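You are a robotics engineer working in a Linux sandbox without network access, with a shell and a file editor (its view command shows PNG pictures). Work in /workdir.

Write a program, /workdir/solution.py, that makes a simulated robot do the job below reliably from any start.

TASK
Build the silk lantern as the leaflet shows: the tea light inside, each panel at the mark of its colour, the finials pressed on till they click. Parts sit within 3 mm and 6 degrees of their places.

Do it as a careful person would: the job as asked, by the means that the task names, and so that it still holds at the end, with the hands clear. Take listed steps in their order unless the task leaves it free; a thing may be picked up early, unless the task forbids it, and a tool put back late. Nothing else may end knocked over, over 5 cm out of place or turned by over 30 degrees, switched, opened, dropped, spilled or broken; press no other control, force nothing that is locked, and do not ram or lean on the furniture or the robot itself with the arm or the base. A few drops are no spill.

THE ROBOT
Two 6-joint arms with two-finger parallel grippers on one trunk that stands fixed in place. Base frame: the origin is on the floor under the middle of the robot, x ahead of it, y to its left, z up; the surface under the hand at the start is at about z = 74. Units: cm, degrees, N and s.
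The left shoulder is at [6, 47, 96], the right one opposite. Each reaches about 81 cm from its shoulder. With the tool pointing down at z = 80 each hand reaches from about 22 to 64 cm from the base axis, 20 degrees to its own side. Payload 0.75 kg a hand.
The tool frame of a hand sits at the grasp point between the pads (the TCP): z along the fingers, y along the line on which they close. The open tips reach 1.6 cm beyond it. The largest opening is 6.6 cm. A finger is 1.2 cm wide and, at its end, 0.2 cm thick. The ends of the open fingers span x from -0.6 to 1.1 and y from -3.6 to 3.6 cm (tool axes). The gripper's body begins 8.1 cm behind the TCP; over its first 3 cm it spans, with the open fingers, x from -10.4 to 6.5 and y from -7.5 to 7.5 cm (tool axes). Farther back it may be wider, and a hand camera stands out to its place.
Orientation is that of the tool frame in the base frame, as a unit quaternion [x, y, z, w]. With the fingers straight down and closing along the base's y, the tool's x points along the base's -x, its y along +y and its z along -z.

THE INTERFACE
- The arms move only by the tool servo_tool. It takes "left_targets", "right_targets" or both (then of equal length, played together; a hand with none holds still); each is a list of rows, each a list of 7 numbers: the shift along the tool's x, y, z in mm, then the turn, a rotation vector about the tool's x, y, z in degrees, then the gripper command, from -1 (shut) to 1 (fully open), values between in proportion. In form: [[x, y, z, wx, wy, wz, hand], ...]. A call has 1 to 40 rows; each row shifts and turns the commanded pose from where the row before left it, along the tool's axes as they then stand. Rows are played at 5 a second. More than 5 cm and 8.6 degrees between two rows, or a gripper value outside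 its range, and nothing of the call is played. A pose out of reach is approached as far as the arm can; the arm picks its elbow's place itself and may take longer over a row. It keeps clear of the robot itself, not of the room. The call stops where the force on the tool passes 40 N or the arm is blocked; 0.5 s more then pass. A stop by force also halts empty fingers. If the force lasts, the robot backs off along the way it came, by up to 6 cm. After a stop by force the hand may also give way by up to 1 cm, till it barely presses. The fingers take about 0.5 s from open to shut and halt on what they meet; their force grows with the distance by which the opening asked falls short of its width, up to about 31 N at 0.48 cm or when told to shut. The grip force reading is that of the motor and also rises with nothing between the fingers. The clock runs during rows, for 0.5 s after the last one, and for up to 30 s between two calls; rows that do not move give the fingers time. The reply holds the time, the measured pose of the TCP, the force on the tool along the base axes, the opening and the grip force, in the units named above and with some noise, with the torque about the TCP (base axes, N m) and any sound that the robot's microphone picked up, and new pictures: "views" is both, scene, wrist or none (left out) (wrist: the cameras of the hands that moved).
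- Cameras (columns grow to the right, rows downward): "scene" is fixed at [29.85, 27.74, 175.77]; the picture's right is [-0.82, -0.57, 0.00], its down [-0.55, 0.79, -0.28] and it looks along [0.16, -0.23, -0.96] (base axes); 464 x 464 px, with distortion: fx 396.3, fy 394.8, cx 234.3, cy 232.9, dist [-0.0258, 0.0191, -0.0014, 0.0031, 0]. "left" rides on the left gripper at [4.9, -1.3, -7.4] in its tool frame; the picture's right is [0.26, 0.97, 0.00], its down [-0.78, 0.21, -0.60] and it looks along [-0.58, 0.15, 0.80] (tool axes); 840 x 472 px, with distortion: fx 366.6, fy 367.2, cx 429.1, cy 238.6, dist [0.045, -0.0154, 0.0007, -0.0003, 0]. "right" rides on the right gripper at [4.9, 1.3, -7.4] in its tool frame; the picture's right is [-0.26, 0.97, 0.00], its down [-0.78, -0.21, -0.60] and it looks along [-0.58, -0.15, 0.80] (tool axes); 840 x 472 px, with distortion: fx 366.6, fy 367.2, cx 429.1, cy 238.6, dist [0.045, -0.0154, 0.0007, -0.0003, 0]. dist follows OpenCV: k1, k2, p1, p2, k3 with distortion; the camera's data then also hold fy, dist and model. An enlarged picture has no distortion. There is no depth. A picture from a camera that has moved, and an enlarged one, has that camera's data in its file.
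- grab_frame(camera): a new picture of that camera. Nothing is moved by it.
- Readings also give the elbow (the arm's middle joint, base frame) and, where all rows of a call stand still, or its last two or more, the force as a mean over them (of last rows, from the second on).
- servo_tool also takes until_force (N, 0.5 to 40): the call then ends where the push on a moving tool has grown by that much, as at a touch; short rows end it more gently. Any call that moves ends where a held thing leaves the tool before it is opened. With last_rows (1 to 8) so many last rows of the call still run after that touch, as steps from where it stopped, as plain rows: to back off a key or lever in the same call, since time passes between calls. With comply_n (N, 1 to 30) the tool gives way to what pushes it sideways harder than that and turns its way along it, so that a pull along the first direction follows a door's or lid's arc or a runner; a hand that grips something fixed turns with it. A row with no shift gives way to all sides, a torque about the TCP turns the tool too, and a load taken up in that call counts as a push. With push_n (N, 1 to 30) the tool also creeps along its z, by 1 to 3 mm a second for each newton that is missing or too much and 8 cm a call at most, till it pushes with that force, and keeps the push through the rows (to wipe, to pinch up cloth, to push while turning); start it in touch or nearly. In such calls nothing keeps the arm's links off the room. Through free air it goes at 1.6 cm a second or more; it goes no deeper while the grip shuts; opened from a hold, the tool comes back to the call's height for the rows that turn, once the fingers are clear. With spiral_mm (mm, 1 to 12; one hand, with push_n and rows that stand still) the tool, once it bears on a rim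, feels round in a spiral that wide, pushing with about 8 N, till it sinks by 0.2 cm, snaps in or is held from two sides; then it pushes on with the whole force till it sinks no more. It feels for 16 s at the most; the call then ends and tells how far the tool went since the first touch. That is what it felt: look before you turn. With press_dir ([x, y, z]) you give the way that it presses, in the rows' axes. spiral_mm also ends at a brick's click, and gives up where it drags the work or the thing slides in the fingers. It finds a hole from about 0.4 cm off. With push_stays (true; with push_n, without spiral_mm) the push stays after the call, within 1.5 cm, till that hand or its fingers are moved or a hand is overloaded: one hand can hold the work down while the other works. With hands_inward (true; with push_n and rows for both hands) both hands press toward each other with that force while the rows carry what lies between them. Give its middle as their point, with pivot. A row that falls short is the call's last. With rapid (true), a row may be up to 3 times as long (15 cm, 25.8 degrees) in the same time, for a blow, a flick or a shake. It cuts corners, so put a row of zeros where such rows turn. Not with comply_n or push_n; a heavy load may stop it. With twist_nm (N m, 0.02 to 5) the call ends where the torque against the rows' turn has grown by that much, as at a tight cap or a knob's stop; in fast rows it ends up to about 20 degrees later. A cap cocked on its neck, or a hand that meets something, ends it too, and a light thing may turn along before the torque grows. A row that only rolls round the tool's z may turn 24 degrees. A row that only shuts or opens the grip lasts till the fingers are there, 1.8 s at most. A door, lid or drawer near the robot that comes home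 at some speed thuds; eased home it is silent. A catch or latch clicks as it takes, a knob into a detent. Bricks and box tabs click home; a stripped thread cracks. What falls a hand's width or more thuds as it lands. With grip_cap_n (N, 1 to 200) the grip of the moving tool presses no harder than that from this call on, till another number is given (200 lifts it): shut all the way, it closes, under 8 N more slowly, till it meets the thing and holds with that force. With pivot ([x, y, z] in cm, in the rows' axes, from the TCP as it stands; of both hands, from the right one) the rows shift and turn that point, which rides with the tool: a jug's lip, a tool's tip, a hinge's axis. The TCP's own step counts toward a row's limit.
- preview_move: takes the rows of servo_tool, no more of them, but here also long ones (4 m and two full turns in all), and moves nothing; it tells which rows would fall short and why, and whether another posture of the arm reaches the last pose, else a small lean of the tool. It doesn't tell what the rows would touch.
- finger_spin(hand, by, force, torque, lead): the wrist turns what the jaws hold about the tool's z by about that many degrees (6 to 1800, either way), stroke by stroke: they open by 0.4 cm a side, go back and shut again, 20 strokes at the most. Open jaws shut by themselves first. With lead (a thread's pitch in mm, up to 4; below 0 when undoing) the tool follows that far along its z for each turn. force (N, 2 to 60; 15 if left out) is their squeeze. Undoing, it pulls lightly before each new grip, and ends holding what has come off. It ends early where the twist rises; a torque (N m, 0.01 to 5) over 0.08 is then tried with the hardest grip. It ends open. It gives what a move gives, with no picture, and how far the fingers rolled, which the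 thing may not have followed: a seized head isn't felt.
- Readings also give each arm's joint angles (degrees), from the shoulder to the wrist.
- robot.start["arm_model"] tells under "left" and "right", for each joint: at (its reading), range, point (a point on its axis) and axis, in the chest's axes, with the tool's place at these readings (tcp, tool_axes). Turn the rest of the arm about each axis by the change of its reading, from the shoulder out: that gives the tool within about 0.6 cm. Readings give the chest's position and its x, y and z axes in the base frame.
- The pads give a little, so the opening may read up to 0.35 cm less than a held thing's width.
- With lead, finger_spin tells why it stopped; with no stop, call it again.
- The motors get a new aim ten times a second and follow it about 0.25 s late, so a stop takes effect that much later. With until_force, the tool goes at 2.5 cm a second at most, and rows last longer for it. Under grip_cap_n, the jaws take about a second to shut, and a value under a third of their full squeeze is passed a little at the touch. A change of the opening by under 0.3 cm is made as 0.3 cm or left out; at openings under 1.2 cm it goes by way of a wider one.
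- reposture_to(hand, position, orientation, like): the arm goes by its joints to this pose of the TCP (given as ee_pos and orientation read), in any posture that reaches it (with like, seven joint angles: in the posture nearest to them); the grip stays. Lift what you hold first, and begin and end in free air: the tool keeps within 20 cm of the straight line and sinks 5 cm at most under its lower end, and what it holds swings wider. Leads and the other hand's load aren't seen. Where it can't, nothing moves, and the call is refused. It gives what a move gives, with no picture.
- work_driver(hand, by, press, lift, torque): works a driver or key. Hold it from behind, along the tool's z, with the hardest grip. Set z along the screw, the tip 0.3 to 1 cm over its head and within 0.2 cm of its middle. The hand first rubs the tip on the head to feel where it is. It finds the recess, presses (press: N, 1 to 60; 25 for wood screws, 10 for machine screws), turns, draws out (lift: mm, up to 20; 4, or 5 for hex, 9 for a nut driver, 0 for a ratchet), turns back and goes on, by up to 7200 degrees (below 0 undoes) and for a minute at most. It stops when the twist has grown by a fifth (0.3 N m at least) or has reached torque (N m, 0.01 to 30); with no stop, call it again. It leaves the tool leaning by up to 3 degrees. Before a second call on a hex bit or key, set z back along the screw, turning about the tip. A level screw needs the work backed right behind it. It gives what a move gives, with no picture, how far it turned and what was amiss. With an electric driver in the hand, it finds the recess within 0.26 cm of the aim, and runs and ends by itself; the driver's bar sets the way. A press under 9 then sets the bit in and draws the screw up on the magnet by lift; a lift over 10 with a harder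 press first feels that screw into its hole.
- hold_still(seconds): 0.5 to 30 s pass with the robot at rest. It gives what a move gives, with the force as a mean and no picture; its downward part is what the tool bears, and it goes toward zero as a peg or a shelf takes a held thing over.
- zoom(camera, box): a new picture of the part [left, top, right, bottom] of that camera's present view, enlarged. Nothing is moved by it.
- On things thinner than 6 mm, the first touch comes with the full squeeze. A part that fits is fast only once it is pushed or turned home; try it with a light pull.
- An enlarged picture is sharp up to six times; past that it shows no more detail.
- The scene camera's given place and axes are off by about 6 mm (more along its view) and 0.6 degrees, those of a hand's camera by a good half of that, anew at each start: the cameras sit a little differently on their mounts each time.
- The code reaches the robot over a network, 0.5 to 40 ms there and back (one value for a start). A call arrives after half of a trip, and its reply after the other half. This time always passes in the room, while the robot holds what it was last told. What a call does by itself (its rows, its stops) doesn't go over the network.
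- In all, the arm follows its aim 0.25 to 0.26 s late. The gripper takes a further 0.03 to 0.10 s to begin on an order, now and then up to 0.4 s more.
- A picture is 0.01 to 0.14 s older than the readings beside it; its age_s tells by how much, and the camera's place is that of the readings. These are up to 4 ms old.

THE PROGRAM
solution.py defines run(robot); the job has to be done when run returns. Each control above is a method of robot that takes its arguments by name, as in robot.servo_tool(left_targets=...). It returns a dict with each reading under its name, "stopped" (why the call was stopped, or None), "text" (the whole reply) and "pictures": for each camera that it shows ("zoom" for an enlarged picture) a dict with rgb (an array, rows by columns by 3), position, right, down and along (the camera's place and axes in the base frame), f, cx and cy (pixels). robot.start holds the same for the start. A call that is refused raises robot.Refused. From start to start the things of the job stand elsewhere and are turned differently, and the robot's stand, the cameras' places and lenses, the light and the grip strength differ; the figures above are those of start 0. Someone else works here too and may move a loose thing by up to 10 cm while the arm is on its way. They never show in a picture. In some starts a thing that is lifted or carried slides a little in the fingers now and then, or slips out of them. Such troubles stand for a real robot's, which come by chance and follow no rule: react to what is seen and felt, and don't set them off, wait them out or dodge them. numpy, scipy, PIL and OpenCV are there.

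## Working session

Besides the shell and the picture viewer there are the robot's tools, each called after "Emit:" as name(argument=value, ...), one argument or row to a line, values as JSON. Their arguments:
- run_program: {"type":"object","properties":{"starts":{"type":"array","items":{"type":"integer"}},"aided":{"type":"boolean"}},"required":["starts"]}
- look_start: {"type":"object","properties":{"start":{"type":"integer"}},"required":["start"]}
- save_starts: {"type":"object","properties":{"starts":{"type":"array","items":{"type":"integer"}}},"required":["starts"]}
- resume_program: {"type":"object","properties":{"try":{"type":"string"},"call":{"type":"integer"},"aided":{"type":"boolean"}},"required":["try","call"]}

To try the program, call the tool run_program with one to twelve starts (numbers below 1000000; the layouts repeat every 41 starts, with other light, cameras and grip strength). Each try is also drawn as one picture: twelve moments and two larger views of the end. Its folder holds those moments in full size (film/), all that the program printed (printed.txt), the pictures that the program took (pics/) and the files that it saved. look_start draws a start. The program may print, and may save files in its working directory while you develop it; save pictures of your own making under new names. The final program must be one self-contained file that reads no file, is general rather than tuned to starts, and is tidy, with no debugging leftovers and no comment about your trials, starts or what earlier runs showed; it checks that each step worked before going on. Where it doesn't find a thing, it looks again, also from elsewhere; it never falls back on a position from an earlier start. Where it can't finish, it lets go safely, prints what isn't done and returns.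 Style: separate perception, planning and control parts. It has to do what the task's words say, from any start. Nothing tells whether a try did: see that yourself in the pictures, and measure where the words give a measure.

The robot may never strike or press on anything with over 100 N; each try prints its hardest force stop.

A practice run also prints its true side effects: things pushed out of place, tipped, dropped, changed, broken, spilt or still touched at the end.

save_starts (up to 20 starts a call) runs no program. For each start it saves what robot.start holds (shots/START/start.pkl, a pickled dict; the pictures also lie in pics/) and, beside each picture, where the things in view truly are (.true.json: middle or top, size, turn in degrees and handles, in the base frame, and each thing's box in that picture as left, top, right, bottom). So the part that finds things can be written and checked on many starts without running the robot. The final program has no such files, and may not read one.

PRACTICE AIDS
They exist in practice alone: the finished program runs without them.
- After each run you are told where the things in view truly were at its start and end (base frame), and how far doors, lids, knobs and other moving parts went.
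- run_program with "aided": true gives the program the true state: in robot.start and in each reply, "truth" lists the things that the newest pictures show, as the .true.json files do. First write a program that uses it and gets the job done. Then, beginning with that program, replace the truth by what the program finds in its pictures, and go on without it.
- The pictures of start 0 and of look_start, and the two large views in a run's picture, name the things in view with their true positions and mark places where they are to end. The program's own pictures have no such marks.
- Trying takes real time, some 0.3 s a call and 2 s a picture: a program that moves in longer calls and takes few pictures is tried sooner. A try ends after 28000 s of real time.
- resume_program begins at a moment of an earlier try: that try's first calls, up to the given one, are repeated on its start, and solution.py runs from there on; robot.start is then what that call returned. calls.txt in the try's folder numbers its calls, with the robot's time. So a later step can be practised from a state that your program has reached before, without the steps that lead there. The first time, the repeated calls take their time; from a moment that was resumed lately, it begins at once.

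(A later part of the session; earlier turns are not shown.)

```bash
cd /workdir && cat src/g_control.py src/d_scene.py
```

```text
# =============================================================================
# Control
# =============================================================================

class Arm:
    """Moves one arm. Each joint is commanded ahead of its goal by what its friction holds back."""

    # How far the command leads each joint while that moves down and while it moves up.
    LEADS = np.array([[-.18, -2.3, -.6, -.07, -.27, -.1], [.18, 0, .3, .07, .2, .1]]) * DEG
    WAIST_SLACK = .06 * DEG

    def __init__(self, robot, scene, limb):
        self.robot, self.scene, self.limb = robot, scene, limb
        self.leads, self.senses = self.LEADS.copy(), np.zeros(6, int)
        self.opening, self.command = Gripper.OPEN, limb.joints
        self.adrift = False

    def call(self, control, **arguments):
        try:
            reply = control(**arguments)
        except self.robot.Refused as refusal:
            raise Trouble(f"a move was refused: {refusal}") from None
        self.scene.read(reply)
        return reply

    def synchronise(self):
        """Makes the robot's commanded pose a known one. Close to the robot's body that has to wait."""
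        kinematics, self.command, self.adrift = self.limb.kinematics, self.limb.joints, True
        pose = kinematics.tool(self.command)
        with suppress(Trouble):
            self.call(self.robot.reposture_to, hand=self.limb.name, position=pose[:3, 3].tolist(),
                      orientation=Rotation.from_matrix(pose[:3, :3]).as_quat().tolist(),
                      like=kinematics.to_readings(self.command).tolist())
            self.adrift = False

    def lead(self, joints):
        lead = self.leads[self.senses, range(6)]
        reach = norm(self.limb.kinematics.wrist(self.limb.kinematics.tool(joints))[:2])
        lead[1] -= (reach - 50) * (.045, .015)[self.senses[1]] * DEG
        return lead

    def play(self, commands, **options):
        """Sends joint commands as rows. The reply to the last call is returned."""
        kinematics, steps = self.limb.kinematics, []
        for before, after in zip([self.command, *commands], commands):
            size = np.abs(step_between(kinematics.tool(before), kinematics.tool(after)))
            count = 1 + int(max(norm(size[:3]) / 4.7, norm(size[3:]) / (8.2 * DEG)))
            steps += list(np.linspace(before, after, count + 1)[1:])
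        for first in range(0, len(steps), 40):
            batch = steps[first:first + 40]
            poses = [kinematics.tool(joints) for joints in (self.command, *batch)]
            moves = [inverse(before) @ after for before, after in zip(poses, poses[1:])]
            rows = [np.r_[10 * move[:3, 3], rotvec(move[:3, :3]) / DEG, 2 * self.opening / Gripper.OPEN - 1]
                    for move in moves]
            reply = self.call(self.robot.servo_tool, **{self.limb.name + "_targets": np.round(rows, 7).tolist()}, **options)
            self.command = batch[-1]
            if (reply["stopped"] or any("out of reach" in name for name in reply)
                    or np.abs(self.command - self.limb.joints).max() > 15 * DEG):
                self.synchronise()
                return {**reply, "stopped": reply["stopped"] or "fell short"}
        return reply

    def follow(self, path, carry_on=False, **options):
        """Takes the joints along a path, one posture a row. False if the move was stopped.

        To carry on is to keep the present lead in every joint that does not turn back.
        """
        before = turning_points = self.limb.joints
        commands, bias = [], carry_on * (self.command - before - self.lead(before))
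        for joints in path:
            ahead = (joints - turning_points) * (2 * self.senses - 1)
            reverse = ahead < -.05 * DEG
            self.senses = np.where(reverse, 1 - self.senses, self.senses)
            turning_points = np.where(reverse | (ahead > 0), joints, turning_points)
            bias = np.where(reverse, 0, bias)
            commands.append(joints + self.lead(joints) + bias)
        if self.play(commands, **options)["stopped"]:
            return False
        error = self.command - self.limb.joints - self.lead(self.limb.joints)
        error = .6 * np.clip(error, -.6 * DEG, .6 * DEG) * ((self.limb.joints - before) * (2 * self.senses - 1) > .15 * DEG)
        self.leads[self.senses, range(6)] += error
        self.leads[1 - self.senses, range(6)] += error / 2
        return True

    @staticmethod
    def eased(seconds):
        """The parts of a move that are done after each row, with a soft start and end."""
        count = max(1, int(np.ceil(5 * seconds)))
        times = np.arange(1, count + 1) / count
        return (times + 3 * times * times * (3 - 2 * times)) / 4

    def travel(self, postures, speed=13.):
        """Goes through joint postures, pausing at each of them."""
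        path, here = [], self.limb.joints
        for posture in postures:
            step = step_between(self.limb.tool_at(here), self.limb.tool_at(posture))
            seconds = .4 + max(norm(step[:3]) / speed, np.abs(posture - here).max() / (30 * DEG))
            path += [here + part * (posture - here) for part in self.eased(seconds)] + [posture]
            here = posture
        if not self.follow(path):
            raise Trouble("the arm met something on its way")
        if self.adrift:
            self.synchronise()

    def glide(self, goal, speed=4., **options):
        """Moves the tool in a straight line. False if the move was stopped."""
        start = self.limb.tool.pose()
        step = step_between(start, goal)
        parts = self.eased(.2 + (norm(step[:3]) + 10 * norm(step[3:])) / speed)
        path = self.limb.joints_for(np.array([nudged(start, part * step) for part in parts]))
        if np.isnan(path).any():
            raise Trouble("out of reach")
        return self.follow(path, **options)

    def shift(self, shift, rows=1, **options):
        """Shifts the command without turning it."""
        kinematics = self.limb.kinematics
        start = kinematics.tool(self.command)
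        path = kinematics.solve(np.array([shifted(start, shift * (k + 1) / rows) for k in range(rows)]))
        if np.isnan(path).any():
            raise Trouble("out of reach")
        return not self.play(path, **options)["stopped"]

    def hover(self, node, goal, *heights):
        """Takes what rides with the tool through some heights over a pose."""
        tool = goal @ inverse(node.pose()) @ self.limb.tool.pose()
        for k, height in enumerate(heights):
            if not self.glide(self.limb.above(tool, height), carry_on=k > 0):
                raise Trouble("the hand met something")

    def home_in(self, node, goal, tolerance):
        """Lowers what rides with the tool to just over a pose, by small shifts that close the gap.

        The elbow's friction turns a shift outward into a drop inward, so the way leads inward only.
        """
        limb, restarts = self.limb, 0
        for _ in range(70):
            outward, sideways, reach = limb.bearings()
            error = step_between(node.pose(), goal)
            out, side, height = error[:3] @ outward, error[:3] @ sideways, -error[2]
            allowed = tolerance * (1 + restarts / 4)
            aligned = np.hypot(out, side) < allowed
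            self.note("home", np.r_[out * 10, side * 10, height * 10, error[3:] / DEG].round(1))
            if aligned and -.1 < height < .22:
                return height
            give = .7 * max((limb.kinematics.wrist(limb.tool.pose())[2]) / reach, 0)
            if height < .08 or out > .8 * allowed + give * (height - .15) or norm(error[3:]) > (1 + restarts / 3) * DEG:
                restarts += 1
                self.hover(node, goal, 2.5, 1.3)
                continue
            descent = np.clip(height - (.12 if aligned else .35) + 2 * min(out, 0), 0, .25)
            slack = max(self.WAIST_SLACK - np.sign(side) * (self.command - limb.joints)[0], 0) * reach
            self.shift(outward * np.clip(.7 * out, -.12, give * descent) - EZ * descent
                       + sideways * (.8 * side + np.sign(side) * slack * (abs(side) > allowed / 2)))
        raise Trouble("the hand does not settle")

    def reach(self, goal):
        """Lowers the tool from just over a pose onto it, or till it touches; it need not hit the pose exactly."""
        least = np.inf
        for _ in range(6):
            error, least = step_between(self.limb.tool.pose(), goal)[:3], min(least, self.limb.force[2])
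            self.note("reach", (error * 10).round(1), self.limb.force)
            if error[2] > -.08 or self.limb.force[2] > max(least + 6, 9):
                return
            outward = self.limb.bearings()[0]
            error -= outward * (max(error @ outward, 0) + .3 * min(error @ outward, 0))
            if not self.shift(error * (.8, .8, .8 if error[2] > -.3 else .55), 2):
                raise Trouble("the hand met something")

    def stroke(self, depth, speed=1., **options):
        """Moves the command straight down, and tells how far the tool has followed."""
        start = self.limb.tool.pose()
        self.shift(-EZ * depth, 1 + int(abs(depth) / speed * 5), **options)
        return (start - self.limb.tool.pose())[2, 3]

    def feel_around(self):
        """Feels in a small spiral for where the held part goes down, under a light push."""
        down = -self.limb.kinematics.tool(self.command)[2, :3]
        if not self.play([self.command] * 3, push_n=8, spiral_mm=5, press_dir=down.tolist())["stopped"]:
            self.synchronise()

    def press(self, force, steps):
        """Pushes down till a click is heard, and eases off again.

        Only a straight push snaps a part home, and the joints' friction adds a push to the side.
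        So the hand rocks inward and outward as far as the part gives.
        """
        start, sense, rocked = self.limb.tool.pose(), -1, 0
        outward, sideways, _ = self.limb.bearings()
        for _ in range(steps):
            drift = (self.limb.tool.pose() - start)[:3, 3]
            self.note("press", np.r_[drift @ outward, drift @ sideways, drift[2], rocked] * 10, np.r_[self.limb.force @ outward, self.limb.force @ sideways, self.limb.force[2]], self.scene.clicked)
            if self.scene.clicked or norm(drift) > .8:
                break
            if sense * (drift @ outward + .04) > .08 or sense * rocked > 1.5 or -sense * self.limb.force @ outward > 17:
                sense = -sense
            rocked += .2 * sense
            down = np.clip((force - self.limb.force[2]) / 10, -.2, .3)
            if not self.shift(.2 * sense * outward - .6 * (drift @ sideways) * sideways - down * EZ, 2):
                break
        self.ease_off()

    def ease_off(self):
        self.glide(self.limb.tool.pose())

    def note(self, *words):
        pass

    def grip(self, opening, **options):
        self.opening = opening
        self.play([self.command] * 2, **options)

    def picture(self):
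        return self.play([self.command], views="wrist")["pictures"][self.limb.name]


def doubt(shift, angle, offset=(0, 0, 0)):
    """The covariance of a pose that lies at `offset` from a point known to so many cm and degrees."""
    root = lever(offset) * np.r_[np.broadcast_to(shift, 3), np.broadcast_to(angle, 3) * DEG]
    return root @ root.T


class Node:
    """A pose that the filter estimates, relative to its parent or else to the robot's base."""

    def __init__(self, scene):
        self.scene, self.parent, self.local = scene, None, np.eye(4)
        self.block = slice(6 * len(scene.nodes), 6 * len(scene.nodes) + 6)
        scene.nodes.append(self)
        scene.covariance = np.pad(scene.covariance, (0, 6))

    def pose(self):
        return self.parent.pose() @ self.local if self.parent else self.local

    def jacobian(self):
        """The step of the pose for a step of the filter's state."""
        if self.parent:
            rotation = self.parent.pose()[:3, :3]
            jacobian = lever(rotation @ self.local[:3, 3]) @ self.parent.jacobian()
        else:
            rotation, jacobian = np.eye(3), np.zeros((6, len(self.scene.covariance)))
        jacobian[:, self.block] = both_axes(rotation)
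        return jacobian

    def correct(self, step):
        self.local = nudged(self.local, step)

    def fade(self, keep):
        self.scene.covariance[self.block] *= keep
        self.scene.covariance[:, self.block] *= keep

    def loosen(self, spread):
        self.scene.covariance[self.block, self.block] += spread

    def reset(self, parent, local, spread):
        self.parent, self.local = parent, local
        self.fade(0)
        self.loosen(spread)


class Thing(Node):
    """A part of the lantern. Its slack is how far it may shift without being lost from sight.

    It is settled once it has clicked home or further parts have been built onto it.
    """

    def __init__(self, scene, name, kind, shape):
        super().__init__(scene)
        self.name, self.kind, self.shape = name, kind, shape
        self.known = self.studied = self.settled = self.clicked = False
        self.slack = self.last_seen = None
        self.insertions = self.presses = 0

    def put(self, parent, local, spread, slack):
        """Enters a pose. A round thing's turn about its own axis is left alone."""
        keep = np.eye(6)
        keep[3:, 3:] -= self.shape.round * np.outer(local[:3, 2], local[:3, 2])
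        self.reset(parent, local, keep @ spread @ keep)
        self.known, self.slack = True, keep @ slack @ keep

    def forget(self):
        self.known, self.studied, self.last_seen = False, False, self.centre()

    def centre(self):
        return carry(self.pose(), self.shape.middle)


class Limb(Node):
    """An arm's readings and their errors: an offset in each joint, a little flex, the camera's mount."""

    OFFSETS = np.array([1., .7, .7, 2.2, 1.5, 3.]) * DEG
    FLEX = doubt(.08, .2)

    def __init__(self, scene, name, start):
        super().__init__(scene)
        self.name, self.kinematics = name, Kinematics(name)
        self.offsets, self.joints = np.zeros(6), None
        self.loosen(np.diag(self.OFFSETS ** 2))
        self.tool, self.camera, self.fingers = Node(scene), Node(scene), Node(scene)
        self.tool.reset(self, np.eye(4), self.FLEX)
        self.fingers.reset(self.tool, np.eye(4), doubt(.03, .1))
        picture = start["pictures"][name]
        axes = Rotation.from_matrix(np.array([picture[axis] for axis in ("right", "down", "along")]).T)
        mount = inverse(self.read_pose(start)) @ pose_of(picture["position"], axes.as_matrix())
        self.camera.reset(self.tool, mount, doubt(.35, .3))
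        self.read(start)

    def read_pose(self, reply):
        return pose_of(reply[self.name + "_ee_pos"],
                       Rotation.from_quat(reply[self.name + "_orientation"]).as_matrix())

    def read(self, reply):
        """Takes the joint angles from a reply; they and the pose are both rounded, so both are used."""
        rough = self.kinematics.from_readings(reply[self.name + "_joint angles"])
        pose, jacobian = self.kinematics.chain(rough)
        weights = np.diag(doubt(.005, .04)) ** -.5
        self.assume(rough + np.linalg.lstsq(
            np.vstack([jacobian * weights[:, None], np.eye(6) / (.03 * DEG)]),
            np.r_[step_between(pose, self.read_pose(reply)) * weights, np.zeros(6)], rcond=None)[0])
        self.gap = reply[self.name + "_finger_gap"]
        self.force = np.array(reply.get(self.name + "_mean force", reply[self.name + "_wrist_force"]))

    def assume(self, joints):
        """The farther the joints go, the less is known of the flex."""
        if self.joints is not None:
            keep = np.exp(-np.abs(joints - self.joints) @ [1, 1, 1, .5, .5, .3] / (60 * DEG))
            self.tool.local = between(np.eye(4), self.tool.local, keep)
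            self.tool.fade(keep)
            self.tool.loosen(self.FLEX * (1 - keep ** 2))
        self.joints = joints

    def pose(self):
        return self.kinematics.tool(self.joints + self.offsets)

    def jacobian(self):
        jacobian = np.zeros((6, len(self.scene.covariance)))
        jacobian[:, self.block] = self.kinematics.chain(self.joints + self.offsets)[1]
        return jacobian

    def correct(self, step):
        self.offsets = self.offsets + step

    def joints_for(self, poses):
        """The joint readings at which the tool truly has these poses."""
        return self.kinematics.solve(poses @ inverse(self.tool.local)) - self.offsets

    def bearings(self, tool=None):
        """The level directions away from the shoulder and around it at a tool pose, and the distance."""
        away = ((self.tool.pose() if tool is None else tool)[:3, 3] - self.kinematics.shoulder) * (1, 1, 0)
        return away / norm(away), np.cross(EZ, away) / norm(away), norm(away)

    def above(self, tool, height):
        """A pose over another and a little outward, from which shoulder and elbow both go down to it."""
        return shifted(tool, EZ * height + self.bearings(tool)[0] * (.08 + .08 * min(height, 2.5)))

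    def tool_at(self, joints):
        return self.kinematics.tool(joints + self.offsets) @ self.tool.local


class Scene:
    """A Kalman filter over the errors of both arms and the poses of all things."""

    def __init__(self, start):
        self.nodes, self.covariance, self.clicked = [], np.zeros((0, 0)), False
        self.limbs = {name: Limb(self, name, start) for name in ("left", "right")}
        post, finial = post_shape(), finial_shape()
        self.base = Thing(self, "base", "base", base_shape())
        self.light = Thing(self, "tea light", "light", light_shape())
        self.posts = [Thing(self, "post", "post", post) for _ in range(4)]
        self.panels = {colour: Thing(self, colour + " panel", "panel", panel_shape(colour))
                       for colour in COLOURS}
        self.frame = Thing(self, "top frame", "frame", frame_shape())
        self.finials = [Thing(self, "finial", "finial", finial) for _ in range(4)]
        self.things = [node for node in self.nodes if isinstance(node, Thing)]

    def read(self, reply):
        for limb in self.limbs.values():
            limb.read(reply)
        self.clicked |= any(sound in str(reply.get("heard")) for sound in ("snap", "click"))

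    @contextmanager
    def supposing(self):
        """Whatever is learnt within this block is forgotten after it."""
        covariance, states = self.covariance.copy(), [dict(vars(node)) for node in self.nodes]
        yield
        self.covariance = covariance
        for node, state in zip(self.nodes, states):
            vars(node).update(state)

    def known(self):
        return [thing for thing in self.things if thing.known and (thing.parent is not self.base or self.base.known)]

    def held(self, limb):
        return [thing for thing in self.known() if thing.parent is limb.tool]

    def holder(self, thing):
        return next((limb for limb in self.limbs.values() if thing.known and thing.parent is limb.tool), None)

    def offset(self, thing, seat):
        """How far a part on the base is beside a seat, above it and turned against it."""
        steps = np.array([step_between(seat, thing.local @ turned) for turned in thing.shape.symmetries])
        step = steps[norm(steps[:, 3:], axis=1).argmin()]
        return norm(step[:2]), step[2], norm(step[3:5] if thing.shape.round else step[3:])

    def sits(self, thing, seat):
        """A part that is home is guided from the sides and cannot sink, so its height tells the most."""
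        allowed = (2, 2, np.pi) if thing.settled else (.55, .33, 5.5 * DEG)
        return thing.known and thing.parent is self.base and np.all(np.less(self.offset(thing, seat), allowed))

    def is_seated(self, thing):
        return any(self.sits(thing, seat) for seat in SEATS.get(thing.kind, ()))

    def free_seats(self, kind):
        return [seat for seat in SEATS[kind]
                if not any(self.sits(thing, seat) for thing in self.things if thing.kind == kind)]

    def relative(self, camera, node):
        """A node's pose in a camera's frame, and its Jacobian."""
        eye, pose = camera.pose(), node.pose()
        jacobian = node.jacobian() - lever(pose[:3, 3] - eye[:3, 3]) @ camera.jacobian()
        return inverse(eye) @ pose, both_axes(eye[:3, :3].T) @ jacobian

    def expect(self, camera, node):
        pose, jacobian = self.relative(camera, node)
        return pose, jacobian @ self.covariance @ jacobian.T

    def leeway(self, camera, node, movers):
        """The doubt that is added to a node's pose if some things may have shifted."""
        jacobian = self.relative(camera, node)[1]
        return sum(jacobian[:, each.block] @ each.slack @ jacobian[:, each.block].T for each in movers)

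    def surprise(self, camera, node, fit):
        """Chi-square of a fit against what was expected."""
        pose, spread = self.expect(camera, node)
        away = step_between(pose, fit.pose)
        return away @ np.linalg.solve(np.eye(6) + fit.information @ spread, fit.information) @ away

    def absorb(self, camera, node, fit):
        total = np.zeros(len(self.covariance))
        for _ in range(3):
            pose, jacobian = self.relative(camera, node)
            across = self.covariance @ jacobian.T
            gain = across @ np.linalg.inv(np.eye(6) + fit.information @ jacobian @ across)
            step = gain @ (fit.information @ (step_between(pose, fit.pose) + jacobian @ total) + fit.pull)
            for each in self.nodes:
                each.correct((step - total)[each.block])
            total = step
        self.covariance -= gain @ fit.information @ across.T
        self.covariance = (self.covariance + self.covariance.T) / 2

    def solids(self, but=()):
        """The boxes and poses of all known things and of both hands."""
        solids = [(thing.shape.boxes, thing.pose()) for thing in self.known() if thing not in but]
        return solids + [(Gripper.boxes(limb.gap), limb.tool.pose())
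                         for limb in self.limbs.values() if limb not in but]
```

```bash
cd /workdir && cat src/e_eyes.py; cat tmp/m7.py tmp/m5.py dev/dv.py dev/rec.py
```

```text
def lying(height, radius, tip=90):
    """The pose of a turned or square part on its side, its middle over the origin."""
    return pose_of(EZ * radius) @ spin(EY, tip * DEG) @ pose_of(-EZ * height / 2)


# The ways in which a thing may rest on the table or on a board: the pose, the doubt in its height
# and in its tilt, and a handicap for the unusual ones.
Rest = namedtuple("Rest", "pose height tilt odds", defaults=(0,))
FLAT, SEATED = Rest(np.eye(4), .02, .1), Rest(np.eye(4), .3, 1.5)
RAISED = pose_of(EZ * BOARD_THICK / 2)
RESTS = {"base": [FLAT],
         "light": [Rest(RAISED, .5, 14), Rest(RAISED @ lying(1.9, 1.9), .5, 10, -.06)],
         "post": [Rest(RAISED, .4, .1), Rest(RAISED @ lying(POST_HEIGHT, 1.1), .5, 5, -.04)],
         "panel": [Rest(pose_of(EZ * BOARD_THICK), .05, 2)],
         "frame": [Rest(pose_of(EZ * 2), .2, 1), Rest(RAISED, .5, 4, -.04)],
         "finial": [Rest(RAISED, .4, .1), Rest(RAISED @ lying(2.1, .9), .4, 4, -.03),
                    Rest(RAISED @ lying(2.1, 1.2, 125), .3, 12, -.06)]}
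Trial = namedtuple("Trial", "score pose rest fits")
CONFIRMED = {"panel": .68}
WORK_AREA = np.array([(18, -58), (72, 58)])


def flat_poses(cloud, z):
    """Poses from rows of x, y and yaw."""
    poses = np.tile(np.eye(4), (len(cloud), 1, 1))
    poses[:, :3, :3] = Rotation.from_rotvec(np.outer(cloud[:, 2], EZ)).as_matrix()
    poses[:, :2, 3], poses[:, 2, 3] = cloud[:, :2], z
    return poses


def table_grid(spacing, z=TABLE):
    axes = [np.arange(low, high, spacing) for low, high in WORK_AREA.T]
    return np.stack(np.meshgrid(*axes, [z], indexing="ij"), axis=-1)[:, :, 0]


class Eyes:
    """Turns pictures into knowledge of the scene."""

    CELL = .5

    def __init__(self, scene):
        self.scene, self.rng = scene, np.random.default_rng(0)
        self.lenses, self.table_views = {}, []
        self.marks = np.zeros((4, len(COLOURS)))

    def view(self, limb, picture):
        """Prepares a picture; the open fingers in the first one tell how the camera is mounted."""
        view, scene, first = View(picture), self.scene, self.lenses.get(limb.name)
        view.limb, view.joints, view.confirms = limb, limb.joints, set()
        if not first:
            fitter = Fitter(view, Gripper.shape(limb.gap))
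            fit = fitter.locate(*scene.expect(limb.camera, limb.fingers), self.rng)
            if fit and fit.matched > .7:
                scene.absorb(limb.camera, limb.fingers, fit)
            self.lenses[limb.name] = view
        tool = inverse(limb.camera.local)
        for side in (1, -1):
            for sections in (Gripper.FINGER, Gripper.KNUCKLE):
                view.cover(carry(tool, Gripper.corners(sections, limb.gap, side)))
        fingers = [(.8, side * (limb.gap / 2 + .3), z) for side in (1, -1) for z in (0, -1, -2)]
        view.balance(first and first.reference, view.project(carry(tool, fingers)))
        self.table_views.append((limb, limb.joints, np.packbits(view.pixels_of("table"), axis=1)))
        return view

    @contextmanager
    def back_to(self, view):
        """Within this block the arm is taken to stand as it did for the picture."""
        now = view.limb.joints
        view.limb.assume(view.joints)
        yield
        view.limb.assume(now)

    def fitter(self, view, thing):
        back = inverse(view.limb.camera.pose())
        return Fitter(view, thing.shape, [(boxes, back @ pose)
                                          for boxes, pose in self.scene.solids(but=(thing, view.limb))])

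    def measure(self, view, thing, movers=()):
        """The fit of a thing near its expected pose; False if it is not there, None if that cannot be told.

        The movers are the things that may have shifted, and the thing with them.
        """
        scene, camera, fitter = self.scene, view.limb.camera, self.fitter(view, thing)
        prior, spread = scene.expect(camera, thing)
        seen, leeway = fitter.samples(prior)[2].sum(), scene.leeway(camera, thing, movers)
        ample = seen > 25 + 16 * thing.shape.radius
        if not ample and (seen < 50 or not movers):
            return None
        fit = fitter.locate(prior, spread + .02 * leeway, self.rng)
        if ample and movers and (not fit or fit.matched < .7 or scene.surprise(camera, thing, fit) > 16):
            wide = fitter.locate(prior, spread + leeway, self.rng)
            if wide and (not fit or wide.matched > fit.matched + .03 + 15 / seen):
                fit = wide
        self.note(view, thing, fitter, fit)
        if not fit or fit.matched + min(fitter.likeness(fit.pose[None], True)[0][0] - .5, 0) / 2 < .5:
            return False if ample else None
        surprise = scene.surprise(camera, thing, fit)
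        if movers and surprise > 16:
            # A jump is believed only if the edges lie clearly better there than part of the way.
            pose = between(prior, fit.pose, 3 / surprise ** .5)
            cautious = fitter.refine(pose, pose, np.zeros((6, 6)))
            if cautious and cautious.matched > fit.matched - .03 - 15 / seen:
                fit = fit._replace(pose=pose, pull=0 * fit.pull)
            elif ample:
                for mover in movers:
                    mover.loosen(mover.slack)
            else:
                return None
        if ample:
            view.confirms.add(thing)
        return fit

    def note(self, view, thing, fitter, fit):
        pass

    def track(self, view, thing):
        """Refines a known thing's pose. False if it is not there, None if the view cannot tell."""
        base = self.scene.base
        fit = self.measure(view, thing, [thing] + [base] * (thing.parent is base and base not in view.confirms))
        if fit:
            self.accept(view, thing, fit)
        return fit and True

    def accept(self, view, thing, fit):
        self.scene.absorb(view.limb.camera, thing, fit)
        if thing is self.scene.base:
            fitter = self.fitter(view, thing)
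            for votes, quarter in zip(self.marks, QUARTERS):
                points = carry(fit.pose @ quarter, [(6.45, y, PLATE_TOP + .03) for y in np.linspace(-1.4, 1.4, 5)])
                pixels = view.project(points[fitter.in_sight(points, fit.pose)])
                votes += [view.material(colour, pixels).sum() for colour in COLOURS]

    def mark_colours(self):
        """The colour on each side of the base, or None while that is in doubt."""
        orders = sorted(itertools.permutations(range(4)), key=lambda order: -self.marks[range(4), order].sum())
        lead = self.marks[range(4), orders[0]].sum() - self.marks[range(4), orders[1]].sum()
        return [COLOURS[k] for k in orders[0]] if lead > 3 else None

    def guesses(self, view, thing, rest, most):
        """A few poses of a thing at rest at which its colours agree with the picture."""
        fitter, shape, rng, count = self.fitter(view, thing), thing.shape, self.rng, 3000
        eye, anchor = view.limb.camera.pose(), shape.material[0]
        rows, columns = np.nonzero(view.pixels_of(anchor))
        if len(rows) < 5:
            return []
        chosen = rng.integers(len(rows), size=count)
        rays = view.rays(np.c_[columns[chosen], rows[chosen]]) @ eye[:3, :3].T
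        spots = carry(rest.pose, shape.spot[rng.choice(np.flatnonzero(shape.material == anchor), count)])
        yaws = rng.uniform(0, 2 * np.pi, count)
        hits = eye[:3, 3] + rays * ((TABLE + spots[:, 2] - eye[2, 3]) / np.minimum(rays[:, 2], -.3))[:, None]
        cloud = np.c_[(hits - Rotation.from_rotvec(np.outer(yaws, EZ)).apply(spots))[:, :2], yaws]
        sizes = max(1, shape.radius / 7) * np.array([1, 1, 1 / (norm(spots[:, :2], axis=1).max() + .3)])
        for jitter, children in ((.5, 25), (.25, 25), (.1, 3), (0, 0)):
            cloud = cloud[np.all((cloud[:, :2] > WORK_AREA[0]) & (cloud[:, :2] < WORK_AREA[1]), axis=1)]
            if not len(cloud):
                return []
            poses = flat_poses(cloud, TABLE) @ rest.pose
            scores, shown = fitter.likeness(inverse(eye) @ poses, exact=not children)
            scores *= np.minimum(shown / .75, 1)
            order = np.argsort(-scores)[:1500]
            leaders = cloud[order[distinct(cloud[order, :2], .6, 50)]]
            if children:
                brood = np.repeat(leaders, children, axis=0)
                cloud = np.vstack([leaders, brood + rng.normal(size=brood.shape) * jitter * sizes])
        order = order[scores[order] > .55]
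        return poses[order[distinct(cloud[order, :2], 1.8, most)]]

    def lay(self, thing, pose, rest):
        """Enters a thing at a guessed pose."""
        if rest is SEATED:
            return self.seat(thing, inverse(self.scene.base.pose()) @ pose)
        turning = 3 + 20 / thing.shape.radius
        offset = pose[:3, 3] - carry(pose, thing.shape.middle)
        thing.put(None, pose, doubt((.6, .6, rest.height), (rest.tilt, rest.tilt, turning), offset),
                  doubt((.4, .4, rest.height / 2), (rest.tilt / 2, rest.tilt / 2, turning / 2), offset))

    def seat(self, thing, seat):
        """Enters a part as sitting on the base."""
        thing.put(self.scene.base, seat, doubt((.05, .05, .08), (.4, .4, 1.5)), doubt((.1, .1, .4), (1.5, 1.5, 3)))

    def agreement(self, thing, pose, views):
        """How far the colours in all pictures bear out a guess; negative if they tell against it."""
        centre, radius = pose_of(carry(pose, thing.shape.middle)), thing.shape.radius
        cloud = self.rng.normal(size=(80, 3)) * (.35, .35, .3 / radius) * max(1, radius / 6)
        poses, total, weight = centre @ flat_poses(cloud, 0) @ inverse(centre) @ pose, 0, 1
        for view in views:
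            with self.back_to(view):
                fitter, seen = self.fitter(view, thing), inverse(view.limb.camera.pose()) @ poses
            scores, shown = fitter.likeness(seen)
            (score,), (shown,) = fitter.likeness(seen[[np.argmax(scores * np.minimum(shown, .75))]], exact=True)
            total, weight = total + shown ** 2 * (score - .45), weight + shown ** 2
        return total / weight

    def examine(self, thing, pose, rest, views, agreement):
        """Tries a guess: it scores by how well the outline matches in two views, and by its colours."""
        fits, misses = [], 0
        with self.scene.supposing():
            self.lay(thing, pose, rest)
            for view in views:
                with self.back_to(view):
                    fit = self.measure(view, thing)
                    if fit and fit.matched > .55 and self.scene.surprise(view.limb.camera, thing, fit) < 25:
                        self.scene.absorb(view.limb.camera, thing, fit)
                        fits.append((view, fit))
                    elif fit is not None:
                        misses += 1
                if len(fits) > 2 or misses > 2 * len(fits):
                    break
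            pose = thing.pose()
        return Trial((sum(sorted(fit.matched for _, fit in fits)[-2:]) + agreement) / 2, pose, rest, fits)

    def sweep(self, thing, near, views):
        """Tries all directions in which a thing may lie on its side near a pose."""
        centre = carry(near, thing.shape.middle)
        agreement = self.agreement(thing, near, views)
        views = sorted(views, key=lambda view: norm((view.limb.tool_at(view.joints) @ view.limb.camera.local)[:3, 3] - centre))
        return [self.examine(thing, flat_pose(*centre[:2], TABLE, yaw * DEG) @ rest.pose, rest, views, agreement + rest.odds)
                for rest in RESTS[thing.kind][1:] for yaw in range(0, 360, 30)]

    def find(self, things, views, thorough=False):
        """Looks all over some pictures for things of one shape whose poses are unknown.

        The places of promising guesses that could not be confirmed are returned.
        """
        thing, guesses, trials = things[0], [], []
        for rest, view in itertools.product(RESTS[thing.kind], views):
            with self.back_to(view):
                poses = self.guesses(view, thing, rest, len(things) + 1)
            guesses += [(self.agreement(thing, pose, views) + rest.odds, pose, rest, view) for pose in poses
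                        if not self.is_taken(thing, pose)]
        if thing.kind in SEATS and self.scene.base.known:
            poses = [self.scene.base.pose() @ seat for seat in self.scene.free_seats(thing.kind)]
            guesses += [(self.agreement(thing, pose, views), pose, SEATED, views[-1]) for pose in poses]
        if thing is self.scene.base and thing.last_seen is not None:
            guesses.append((.3, thing.pose(), FLAT, views[-1]))
        for agreement, guess, rest, view in sorted(guesses, key=lambda entry: -entry[0]):
            centre = carry(guess, thing.shape.middle)
            nearby = [trial.score for trial in trials if trial.rest is rest
                      and norm(centre - carry(trial.pose, thing.shape.middle)) < 1.5]
            if agreement > .05 and len(trials) < 3 + 5 * len(things) and len(nearby) < 3 and max(nearby, default=0) < .9:
                trials.append(self.examine(thing, guess, rest, sorted(views, key=lambda other: other is not view), agreement))
        best = max(trials, key=lambda trial: trial.score, default=None)
        if thorough and best and best.score < 1:
            trials += self.sweep(thing, best.pose, views)
        trials.sort(key=lambda trial: -trial.score)
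        self.trials = thing, trials
        for trial in trials:
            thing = next((each for each in things if not each.known), None)
            if thing and trial.score > CONFIRMED.get(thing.kind, .8) and (
                    trial.rest is SEATED or not self.is_taken(thing, trial.pose)):
                self.adopt(thing, trial)
        missing = [each for each in things if not each.known]
        return [carry(trial.pose, missing[0].shape.middle) for trial in trials
                if missing and not self.is_taken(missing[0], trial.pose)][:len(missing) + 1]

    def adopt(self, thing, trial):
        """Enters a thing that was found. The base is turned so that its marks are where they were."""
        self.lay(thing, trial.pose, trial.rest)
        marks, self.marks = self.marks, np.zeros_like(self.marks)
        for view, fit in trial.fits:
            with self.back_to(view):
                self.accept(view, thing, fit)
        quarters = np.argmax([np.sum(np.roll(self.marks, -k, axis=0) * marks) for k in range(4)])
        thing.local = thing.local @ QUARTERS[quarters]
        self.marks = marks + np.roll(self.marks, -quarters, axis=0)

    def is_taken(self, thing, pose):
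        """Whether the middle of a thing at that pose would lie within another thing."""
        centre = carry(pose, thing.shape.middle)
        return any(np.all(np.abs(carry(inverse(other.pose()), centre) - other.shape.middle)
                          < np.abs(other.shape.point - other.shape.middle).max(axis=0) + (.6, .6, 1.2))
                   for other in self.scene.known())

    def read_cells(self, cells, points):
        index = np.round((points[..., :2] - WORK_AREA[0]) / self.CELL).astype(int).clip(0, np.array(cells.shape) - 1)
        return cells[index[..., 0], index[..., 1]]

    def bare_table(self):
        """The cells of the work area in which the bare table top was seen."""
        cells = table_grid(self.CELL)
        bare = np.zeros(cells.shape[:2], np.uint8)
        for limb, joints, packed in self.table_views:
            lens, table = self.lenses[limb.name], np.unpackbits(packed, axis=1)
            points = carry(inverse(limb.tool_at(joints) @ limb.camera.local), cells)
            pixels = lens.project(points)
            inside = np.all((pixels > 0) & (pixels < (lens.width, lens.height)), axis=-1) & (points[..., 2] > 1)
            bare |= inside & (lens.read(table, pixels) > 0)
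        return bare
__name__='x';exec(open('/workdir/tmp/m5.py').read())
ims=[plot(last_state('030_start%d'%r,-1))[:420,130:800] for r in (5050,5076,5080,5070)]
sheet(ims,2,'/workdir/tmp/a.png',.8)
for r in (5050,5076,5080,5070):
    b=last_state('030_start%d'%r);sc,pl=b.scene,b.planner;things=b.to_do()[0];th=([t for t in things if t.parent] or things)[0];seat=b.seats(things)[0]
    h=HANDLING[th.kind];g=np.array([a for a,_ in h.grasps]);print('==',r,th.name,th.centre(),'base',sc.base.centre(),'goal',(sc.base.pose()@seat)[:3,3],'held',bool(th.parent))
    ob=Obstacles(sc.solids(but=(th,*sc.limbs.values())))
    for nm,pose,rise in (('pick',th.pose(),h.lift),('put',sc.base.pose()@seat,pl.headroom(th))):
      tools=(pose@th.shape.symmetries)[:,None]@g;floor=(carry(pose,th.shape.point)[:,2]).min()
      for l in sc.limbs.values():
        c=pl.effort(l,tools,rise);out={}
        for v,k in zip(*np.unravel_index(np.argsort(c,axis=None),c.shape)):
            if np.isfinite(c[v,k]) and k not in out and pl.hand_fits(ob,tools[v,k],h.opening,rise,floor):out[k]=c[v,k]
        print('  ',nm,l.name,'finite',np.isfinite(c).sum(),' '.join('%.0f:%.1f'%(np.arctan2(-g[k][0,2],-g[k][2,2])/DEG,v) for k,v in out.items()))
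    print('   stops',len(pl.stops(th)))
exec(open('/workdir/dev/dv.py').read())
def plot(b,but=None,marks=()):
    pl=b.planner;bare=b.eyes.bare_table();cells,room=pl.room_on_table(but or b.scene.base)
    im=np.dstack([bare*120,(room>0)*120+(room>1.4)*100,bare*0]).astype(np.uint8);im=cv2.resize(im,None,fx=4,fy=4,interpolation=0)
    px=lambda p:np.round((np.asarray(p)[...,1::-1]-cells[0,0,1::-1])*8).astype(np.int32)
    for t in b.scene.known():cv2.polylines(im,[cv2.convexHull(px(carry(t.pose(),t.shape.point)))],True,(0,0,255),1)
    for r in pl.lane:cv2.polylines(im,[cv2.convexHull(px(carry(r,box_balls(*RACK,30,0)[:,:3])))],True,(255,255,255),1)
    im=np.ascontiguousarray(im[::-1,::-1])
    for x in range(20,72,10):label(im,str(x),int(im.shape[0]-(x-18)*8))
    return im
if __name__=='__main__':
    sheet([plot(last_state(r,n)) for r,n in (('029_start5039',1),('029_start5038',-1))],1,'/workdir/tmp/a.png')
import sys,pickle,json,time,os
for f in sorted(os.listdir('/workdir/src')):
    if f.endswith('.py') and f[0] in os.environ.get('PARTS','abcdefgh'): exec(compile(open('/workdir/src/'+f).read(),'/workdir/src/'+f,'exec'))
np.set_printoptions(precision=3,suppress=True,linewidth=220)
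def pic(p): return p if 'rgb' in p else {**p,'rgb':np.ascontiguousarray((cv2.imread(p['file']) if 'file' in p else cv2.imdecode(p['png'],1))[:,:,::-1])}
def campose(p):
    u,_,v=np.linalg.svd(np.array([p['right'],p['down'],p['along']]).T);return pose_of(p['position'],u@v)
def toolpose(r,h):return pose_of(r[h+'_ee_pos'],Rotation.from_quat(r[h+'_orientation']).as_matrix())
def loadlog(run):return pickle.load(open(f'/workdir/runs/{run}/log.pkl','rb'))
def loadstart(s):return pickle.load(open(f'/workdir/shots/{s}/start.pkl','rb'))
def truth(s):
    T={}
    for c in('scene','left','right'):
        for t in json.load(open(f'/workdir/shots/{s%41}/pics/000_{c}.true.json'))['things']:T[(t['name'],tuple(t['centre']))]=t
    return list(T.values())
def dots(im,px,hits,z=1):
    for p,h in zip(px,hits):cv2.circle(im,tuple(np.round(((p+.5)*z-.5)*16).astype(int).tolist()),14,(0,255,0) if h>.4 else (0,0,255),-1,cv2.LINE_AA,4)
def sheet(ims,cols,out,scale=1):
    ims=list(ims);ims+=[ims[0]*0]*(-len(ims)%cols);im=np.vstack([np.hstack(ims[i:i+cols]) for i in range(0,len(ims),cols)])
    cv2.imwrite(out,im if scale==1 else cv2.resize(im,None,fx=scale,fy=scale,interpolation=cv2.INTER_AREA))
def label(im,s,y=16):cv2.putText(im,s,(4,y),0,.55,(0,0,0),3);cv2.putText(im,s,(4,y),0,.55,(255,255,0),1)
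def true_pose(t,shape):
    """rough pose from a truth entry (tilt direction unknown)"""
    c=np.array(t['centre'],float);n=t['name'];yaw=t['yaw']*DEG
    if 'board' in n:return flat_pose(c[0],c[1],74,yaw+np.pi/2)
    z={'base':74,'post':c[2]-4.75,'panel':c[2]-4.5,'frame':c[2]-.4,'finial':c[2]-1.05,'light':c[2]-1.9}[n.split()[-1]]
    return flat_pose(c[0],c[1],z,yaw)
def seed(scene,T):
    left={'post':list(scene.posts),'finial':list(scene.finials)}
    for t in T:
        n=t['name'];k=n.split()[-1]
        if t['tilt']>5:continue
        th={'lantern base':scene.base,'post board':scene.boards[0],'panel board':scene.boards[1],'battery tea light':scene.light,'lantern top frame':scene.frame}.get(n)
        if th is None:th=scene.panels[n.split()[0]] if k=='panel' else left[k].pop()
        th.put(None,true_pose(t,th.shape),doubt((.05,.05,.03),(1.5,1.5,.5) if k=='panel' else (.1,.1,.5)),doubt(.2,2))
exec(open('/workdir/dev/rec.py').read())
def last_state(run,n=None):
    ns=sorted(int(f[6:-4]) for f in os.listdir('/workdir/runs/'+run) if f.startswith('state_'));return restore('/workdir/runs/%s/state_%d.pkl'%(run,ns[-1] if n is None else ns[n]))

import pickle, time, os, io, traceback
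class Recorder:
    """Development wrapper: logs every call with its pictures."""
    def __init__(s,robot):
        s.r=robot; s.Refused=robot.Refused; s.start=robot.start; s.log=[]; s.t0=time.time(); s.inside=0; s.first=0; s.npic=0; s.keep('start',{},robot.start)
    def keep(s,name,kw,rep):
        d={k:v for k,v in rep.items() if k!='pictures'}
        d['pictures']={c:{**{k:v for k,v in p.items() if k!='rgb'},'file':os.path.abspath('raw_%04d_%s.png'%(s.first+len(s.log),c))} for c,p in rep.get('pictures',{}).items()}
        for c,p in rep.get('pictures',{}).items():cv2.imwrite(d['pictures'][c]['file'],p['rgb'][:,:,::-1],[cv2.IMWRITE_PNG_COMPRESSION,1])
        s.log.append((name,kw,d)); s.last=d
    def __getattr__(s,name):
        def call(**kw):
            t=time.time(); rep=getattr(s.r,name)(**kw); rep['real']=time.time()-t; s.inside+=rep['real']; s.keep(name,kw,rep); s.npic+=len(rep.get('pictures',{}))
            if rep.get('stopped'):say('STOPPED',rep['stopped'])
            extra=[l for l in rep['text'].split('\n') if not l.startswith(('t:','left','right','chest','stopped','stops so far'))]
            extra+=[l for l in rep['text'].split('\n') if 'out of reach' in l]
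            if extra:say('TEXT',*extra)
            if rep.get('t',0)>4500:raise SystemError('time cap')
            return rep
        return call
    def count(s):return s.first+len(s.log)-1
    def save(s):
        pickle.dump(s.log,open('log.pkl','wb')); print('calls',s.count(),'pictures',s.npic,'t',s.last.get('t'),'real %.0f s, in calls %.0f s'%(time.time()-s.t0,s.inside))
REC=[None]
def say(*w):
    r=REC[0]
    with open('notes.txt','a') as f:print('%d t%s'%(r.count(),r.last.get('t')) if r else '',*[np.array2string(x,precision=2,suppress_small=True,max_line_width=200).replace('\n','') if isinstance(x,np.ndarray) else round(float(x),2) if isinstance(x,float) else x for x in w],file=f)
class Saver(pickle.Pickler):
    def persistent_id(s,o):
        if isinstance(o,Recorder):return ('robot',)
        if isinstance(o,type) and globals().get(o.__name__) is o and o is not Rotation:return ('class',o.__name__)
    def reducer_override(s,o):
        if type(o).__name__=='View':
            d={k:v for k,v in vars(o).items() if k not in('linear','distances')};d['distances']=None
            return copyreg.__newobj__,(type(o),),d
        return NotImplemented
import copyreg
class Loader(pickle.Unpickler):
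    def persistent_load(s,p):return REC[0] if p[0]=='robot' else globals()[p[1]]
def checkpoint(b,tag):
    n=REC[0].count();say('CHECKPOINT',tag)
    with open('state_%d.pkl'%n,'wb') as f:Saver(f).dump(b)
def restore(path):
    b=Loader(open(path,'rb')).load()
    for v in [*b.views,*b.eyes.lenses.values()]:v.linear=(65535*(np.arange(256)/255)**2.2).astype(np.uint16)[v.rgb]
    for v in b.eyes.lenses.values():
        if not hasattr(v,'reference'):v.reference=(cv2.transform(v.log_rgb(),FEATURES)-v.colour)[0,0].astype(np.float32)
    if REC[0]:REC[0].first=int(path.split('_')[-1][:-4])
    return b
def overlay(eyes,view,thing,fitter,fit):
    if not getattr(eyes,'tracing',0):return
    sc=eyes.scene;cam=view.limb.camera
    if not hasattr(view,'canvas'):view.canvas=view.rgb[:,:,::-1].copy();view.number=getattr(view,'shot',REC[0].count())
    if fit:
        fitter.refine(fit.pose,fit.pose,np.eye(6)*1e-10)
        for p,h in zip(*fitter.debug[:2]):cv2.circle(view.canvas,tuple(np.round(p*16).astype(int).tolist()),12,(0,255,0) if h>.4 else (0,0,255),-1,cv2.LINE_AA,4)
        e=step_between(thing.pose(),cam.pose()@fit.pose)
        say('  fit',thing.name,'m %.2f seen %.0f like %.2f sur %.0f'%(fit.matched,fit.seen,fitter.likeness(fit.pose[None],True)[0][0],sc.surprise(cam,thing,fit)),np.r_[e[:3]*10,e[3:]/DEG].round(1))
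    else:say('  fit',thing.name,'none')
    cv2.imwrite('fit_%04d.jpg'%view.number,view.canvas)
def hooks():
    Arm.note=lambda s,*w:say(*w);Builder.note=lambda s,*w:checkpoint(s,'') if w[0]=='CHECKPOINT' else say(*w);Eyes.note=overlay;track=Eyes.track
    def traced(s,*a,**k):
        s.tracing=1
        try:return track(s,*a,**k)
        finally:s.tracing=0
    Eyes.track=traced
    play=Arm.play
    def played(s,commands,**o):
        c,j=s.command,s.limb.joints;r=play(s,commands,**o)
        if 0:say('  J',len(commands),'cmd',(s.command-c)/DEG,'got',(s.limb.joints-j)/DEG,'lag',(s.command-s.limb.joints)/DEG)
        return r
    Arm.play=played
def truth_of(name):
    return [t for t in REC[0].last.get('truth',[]) if name in t['name']]
_hooks=hooks
def hooks():
    _hooks();snap=Builder.snap
    def snapped(s,limb):
        v=snap(s,limb);v.shot=REC[0].count();return v
    Builder.snap=snapped
```

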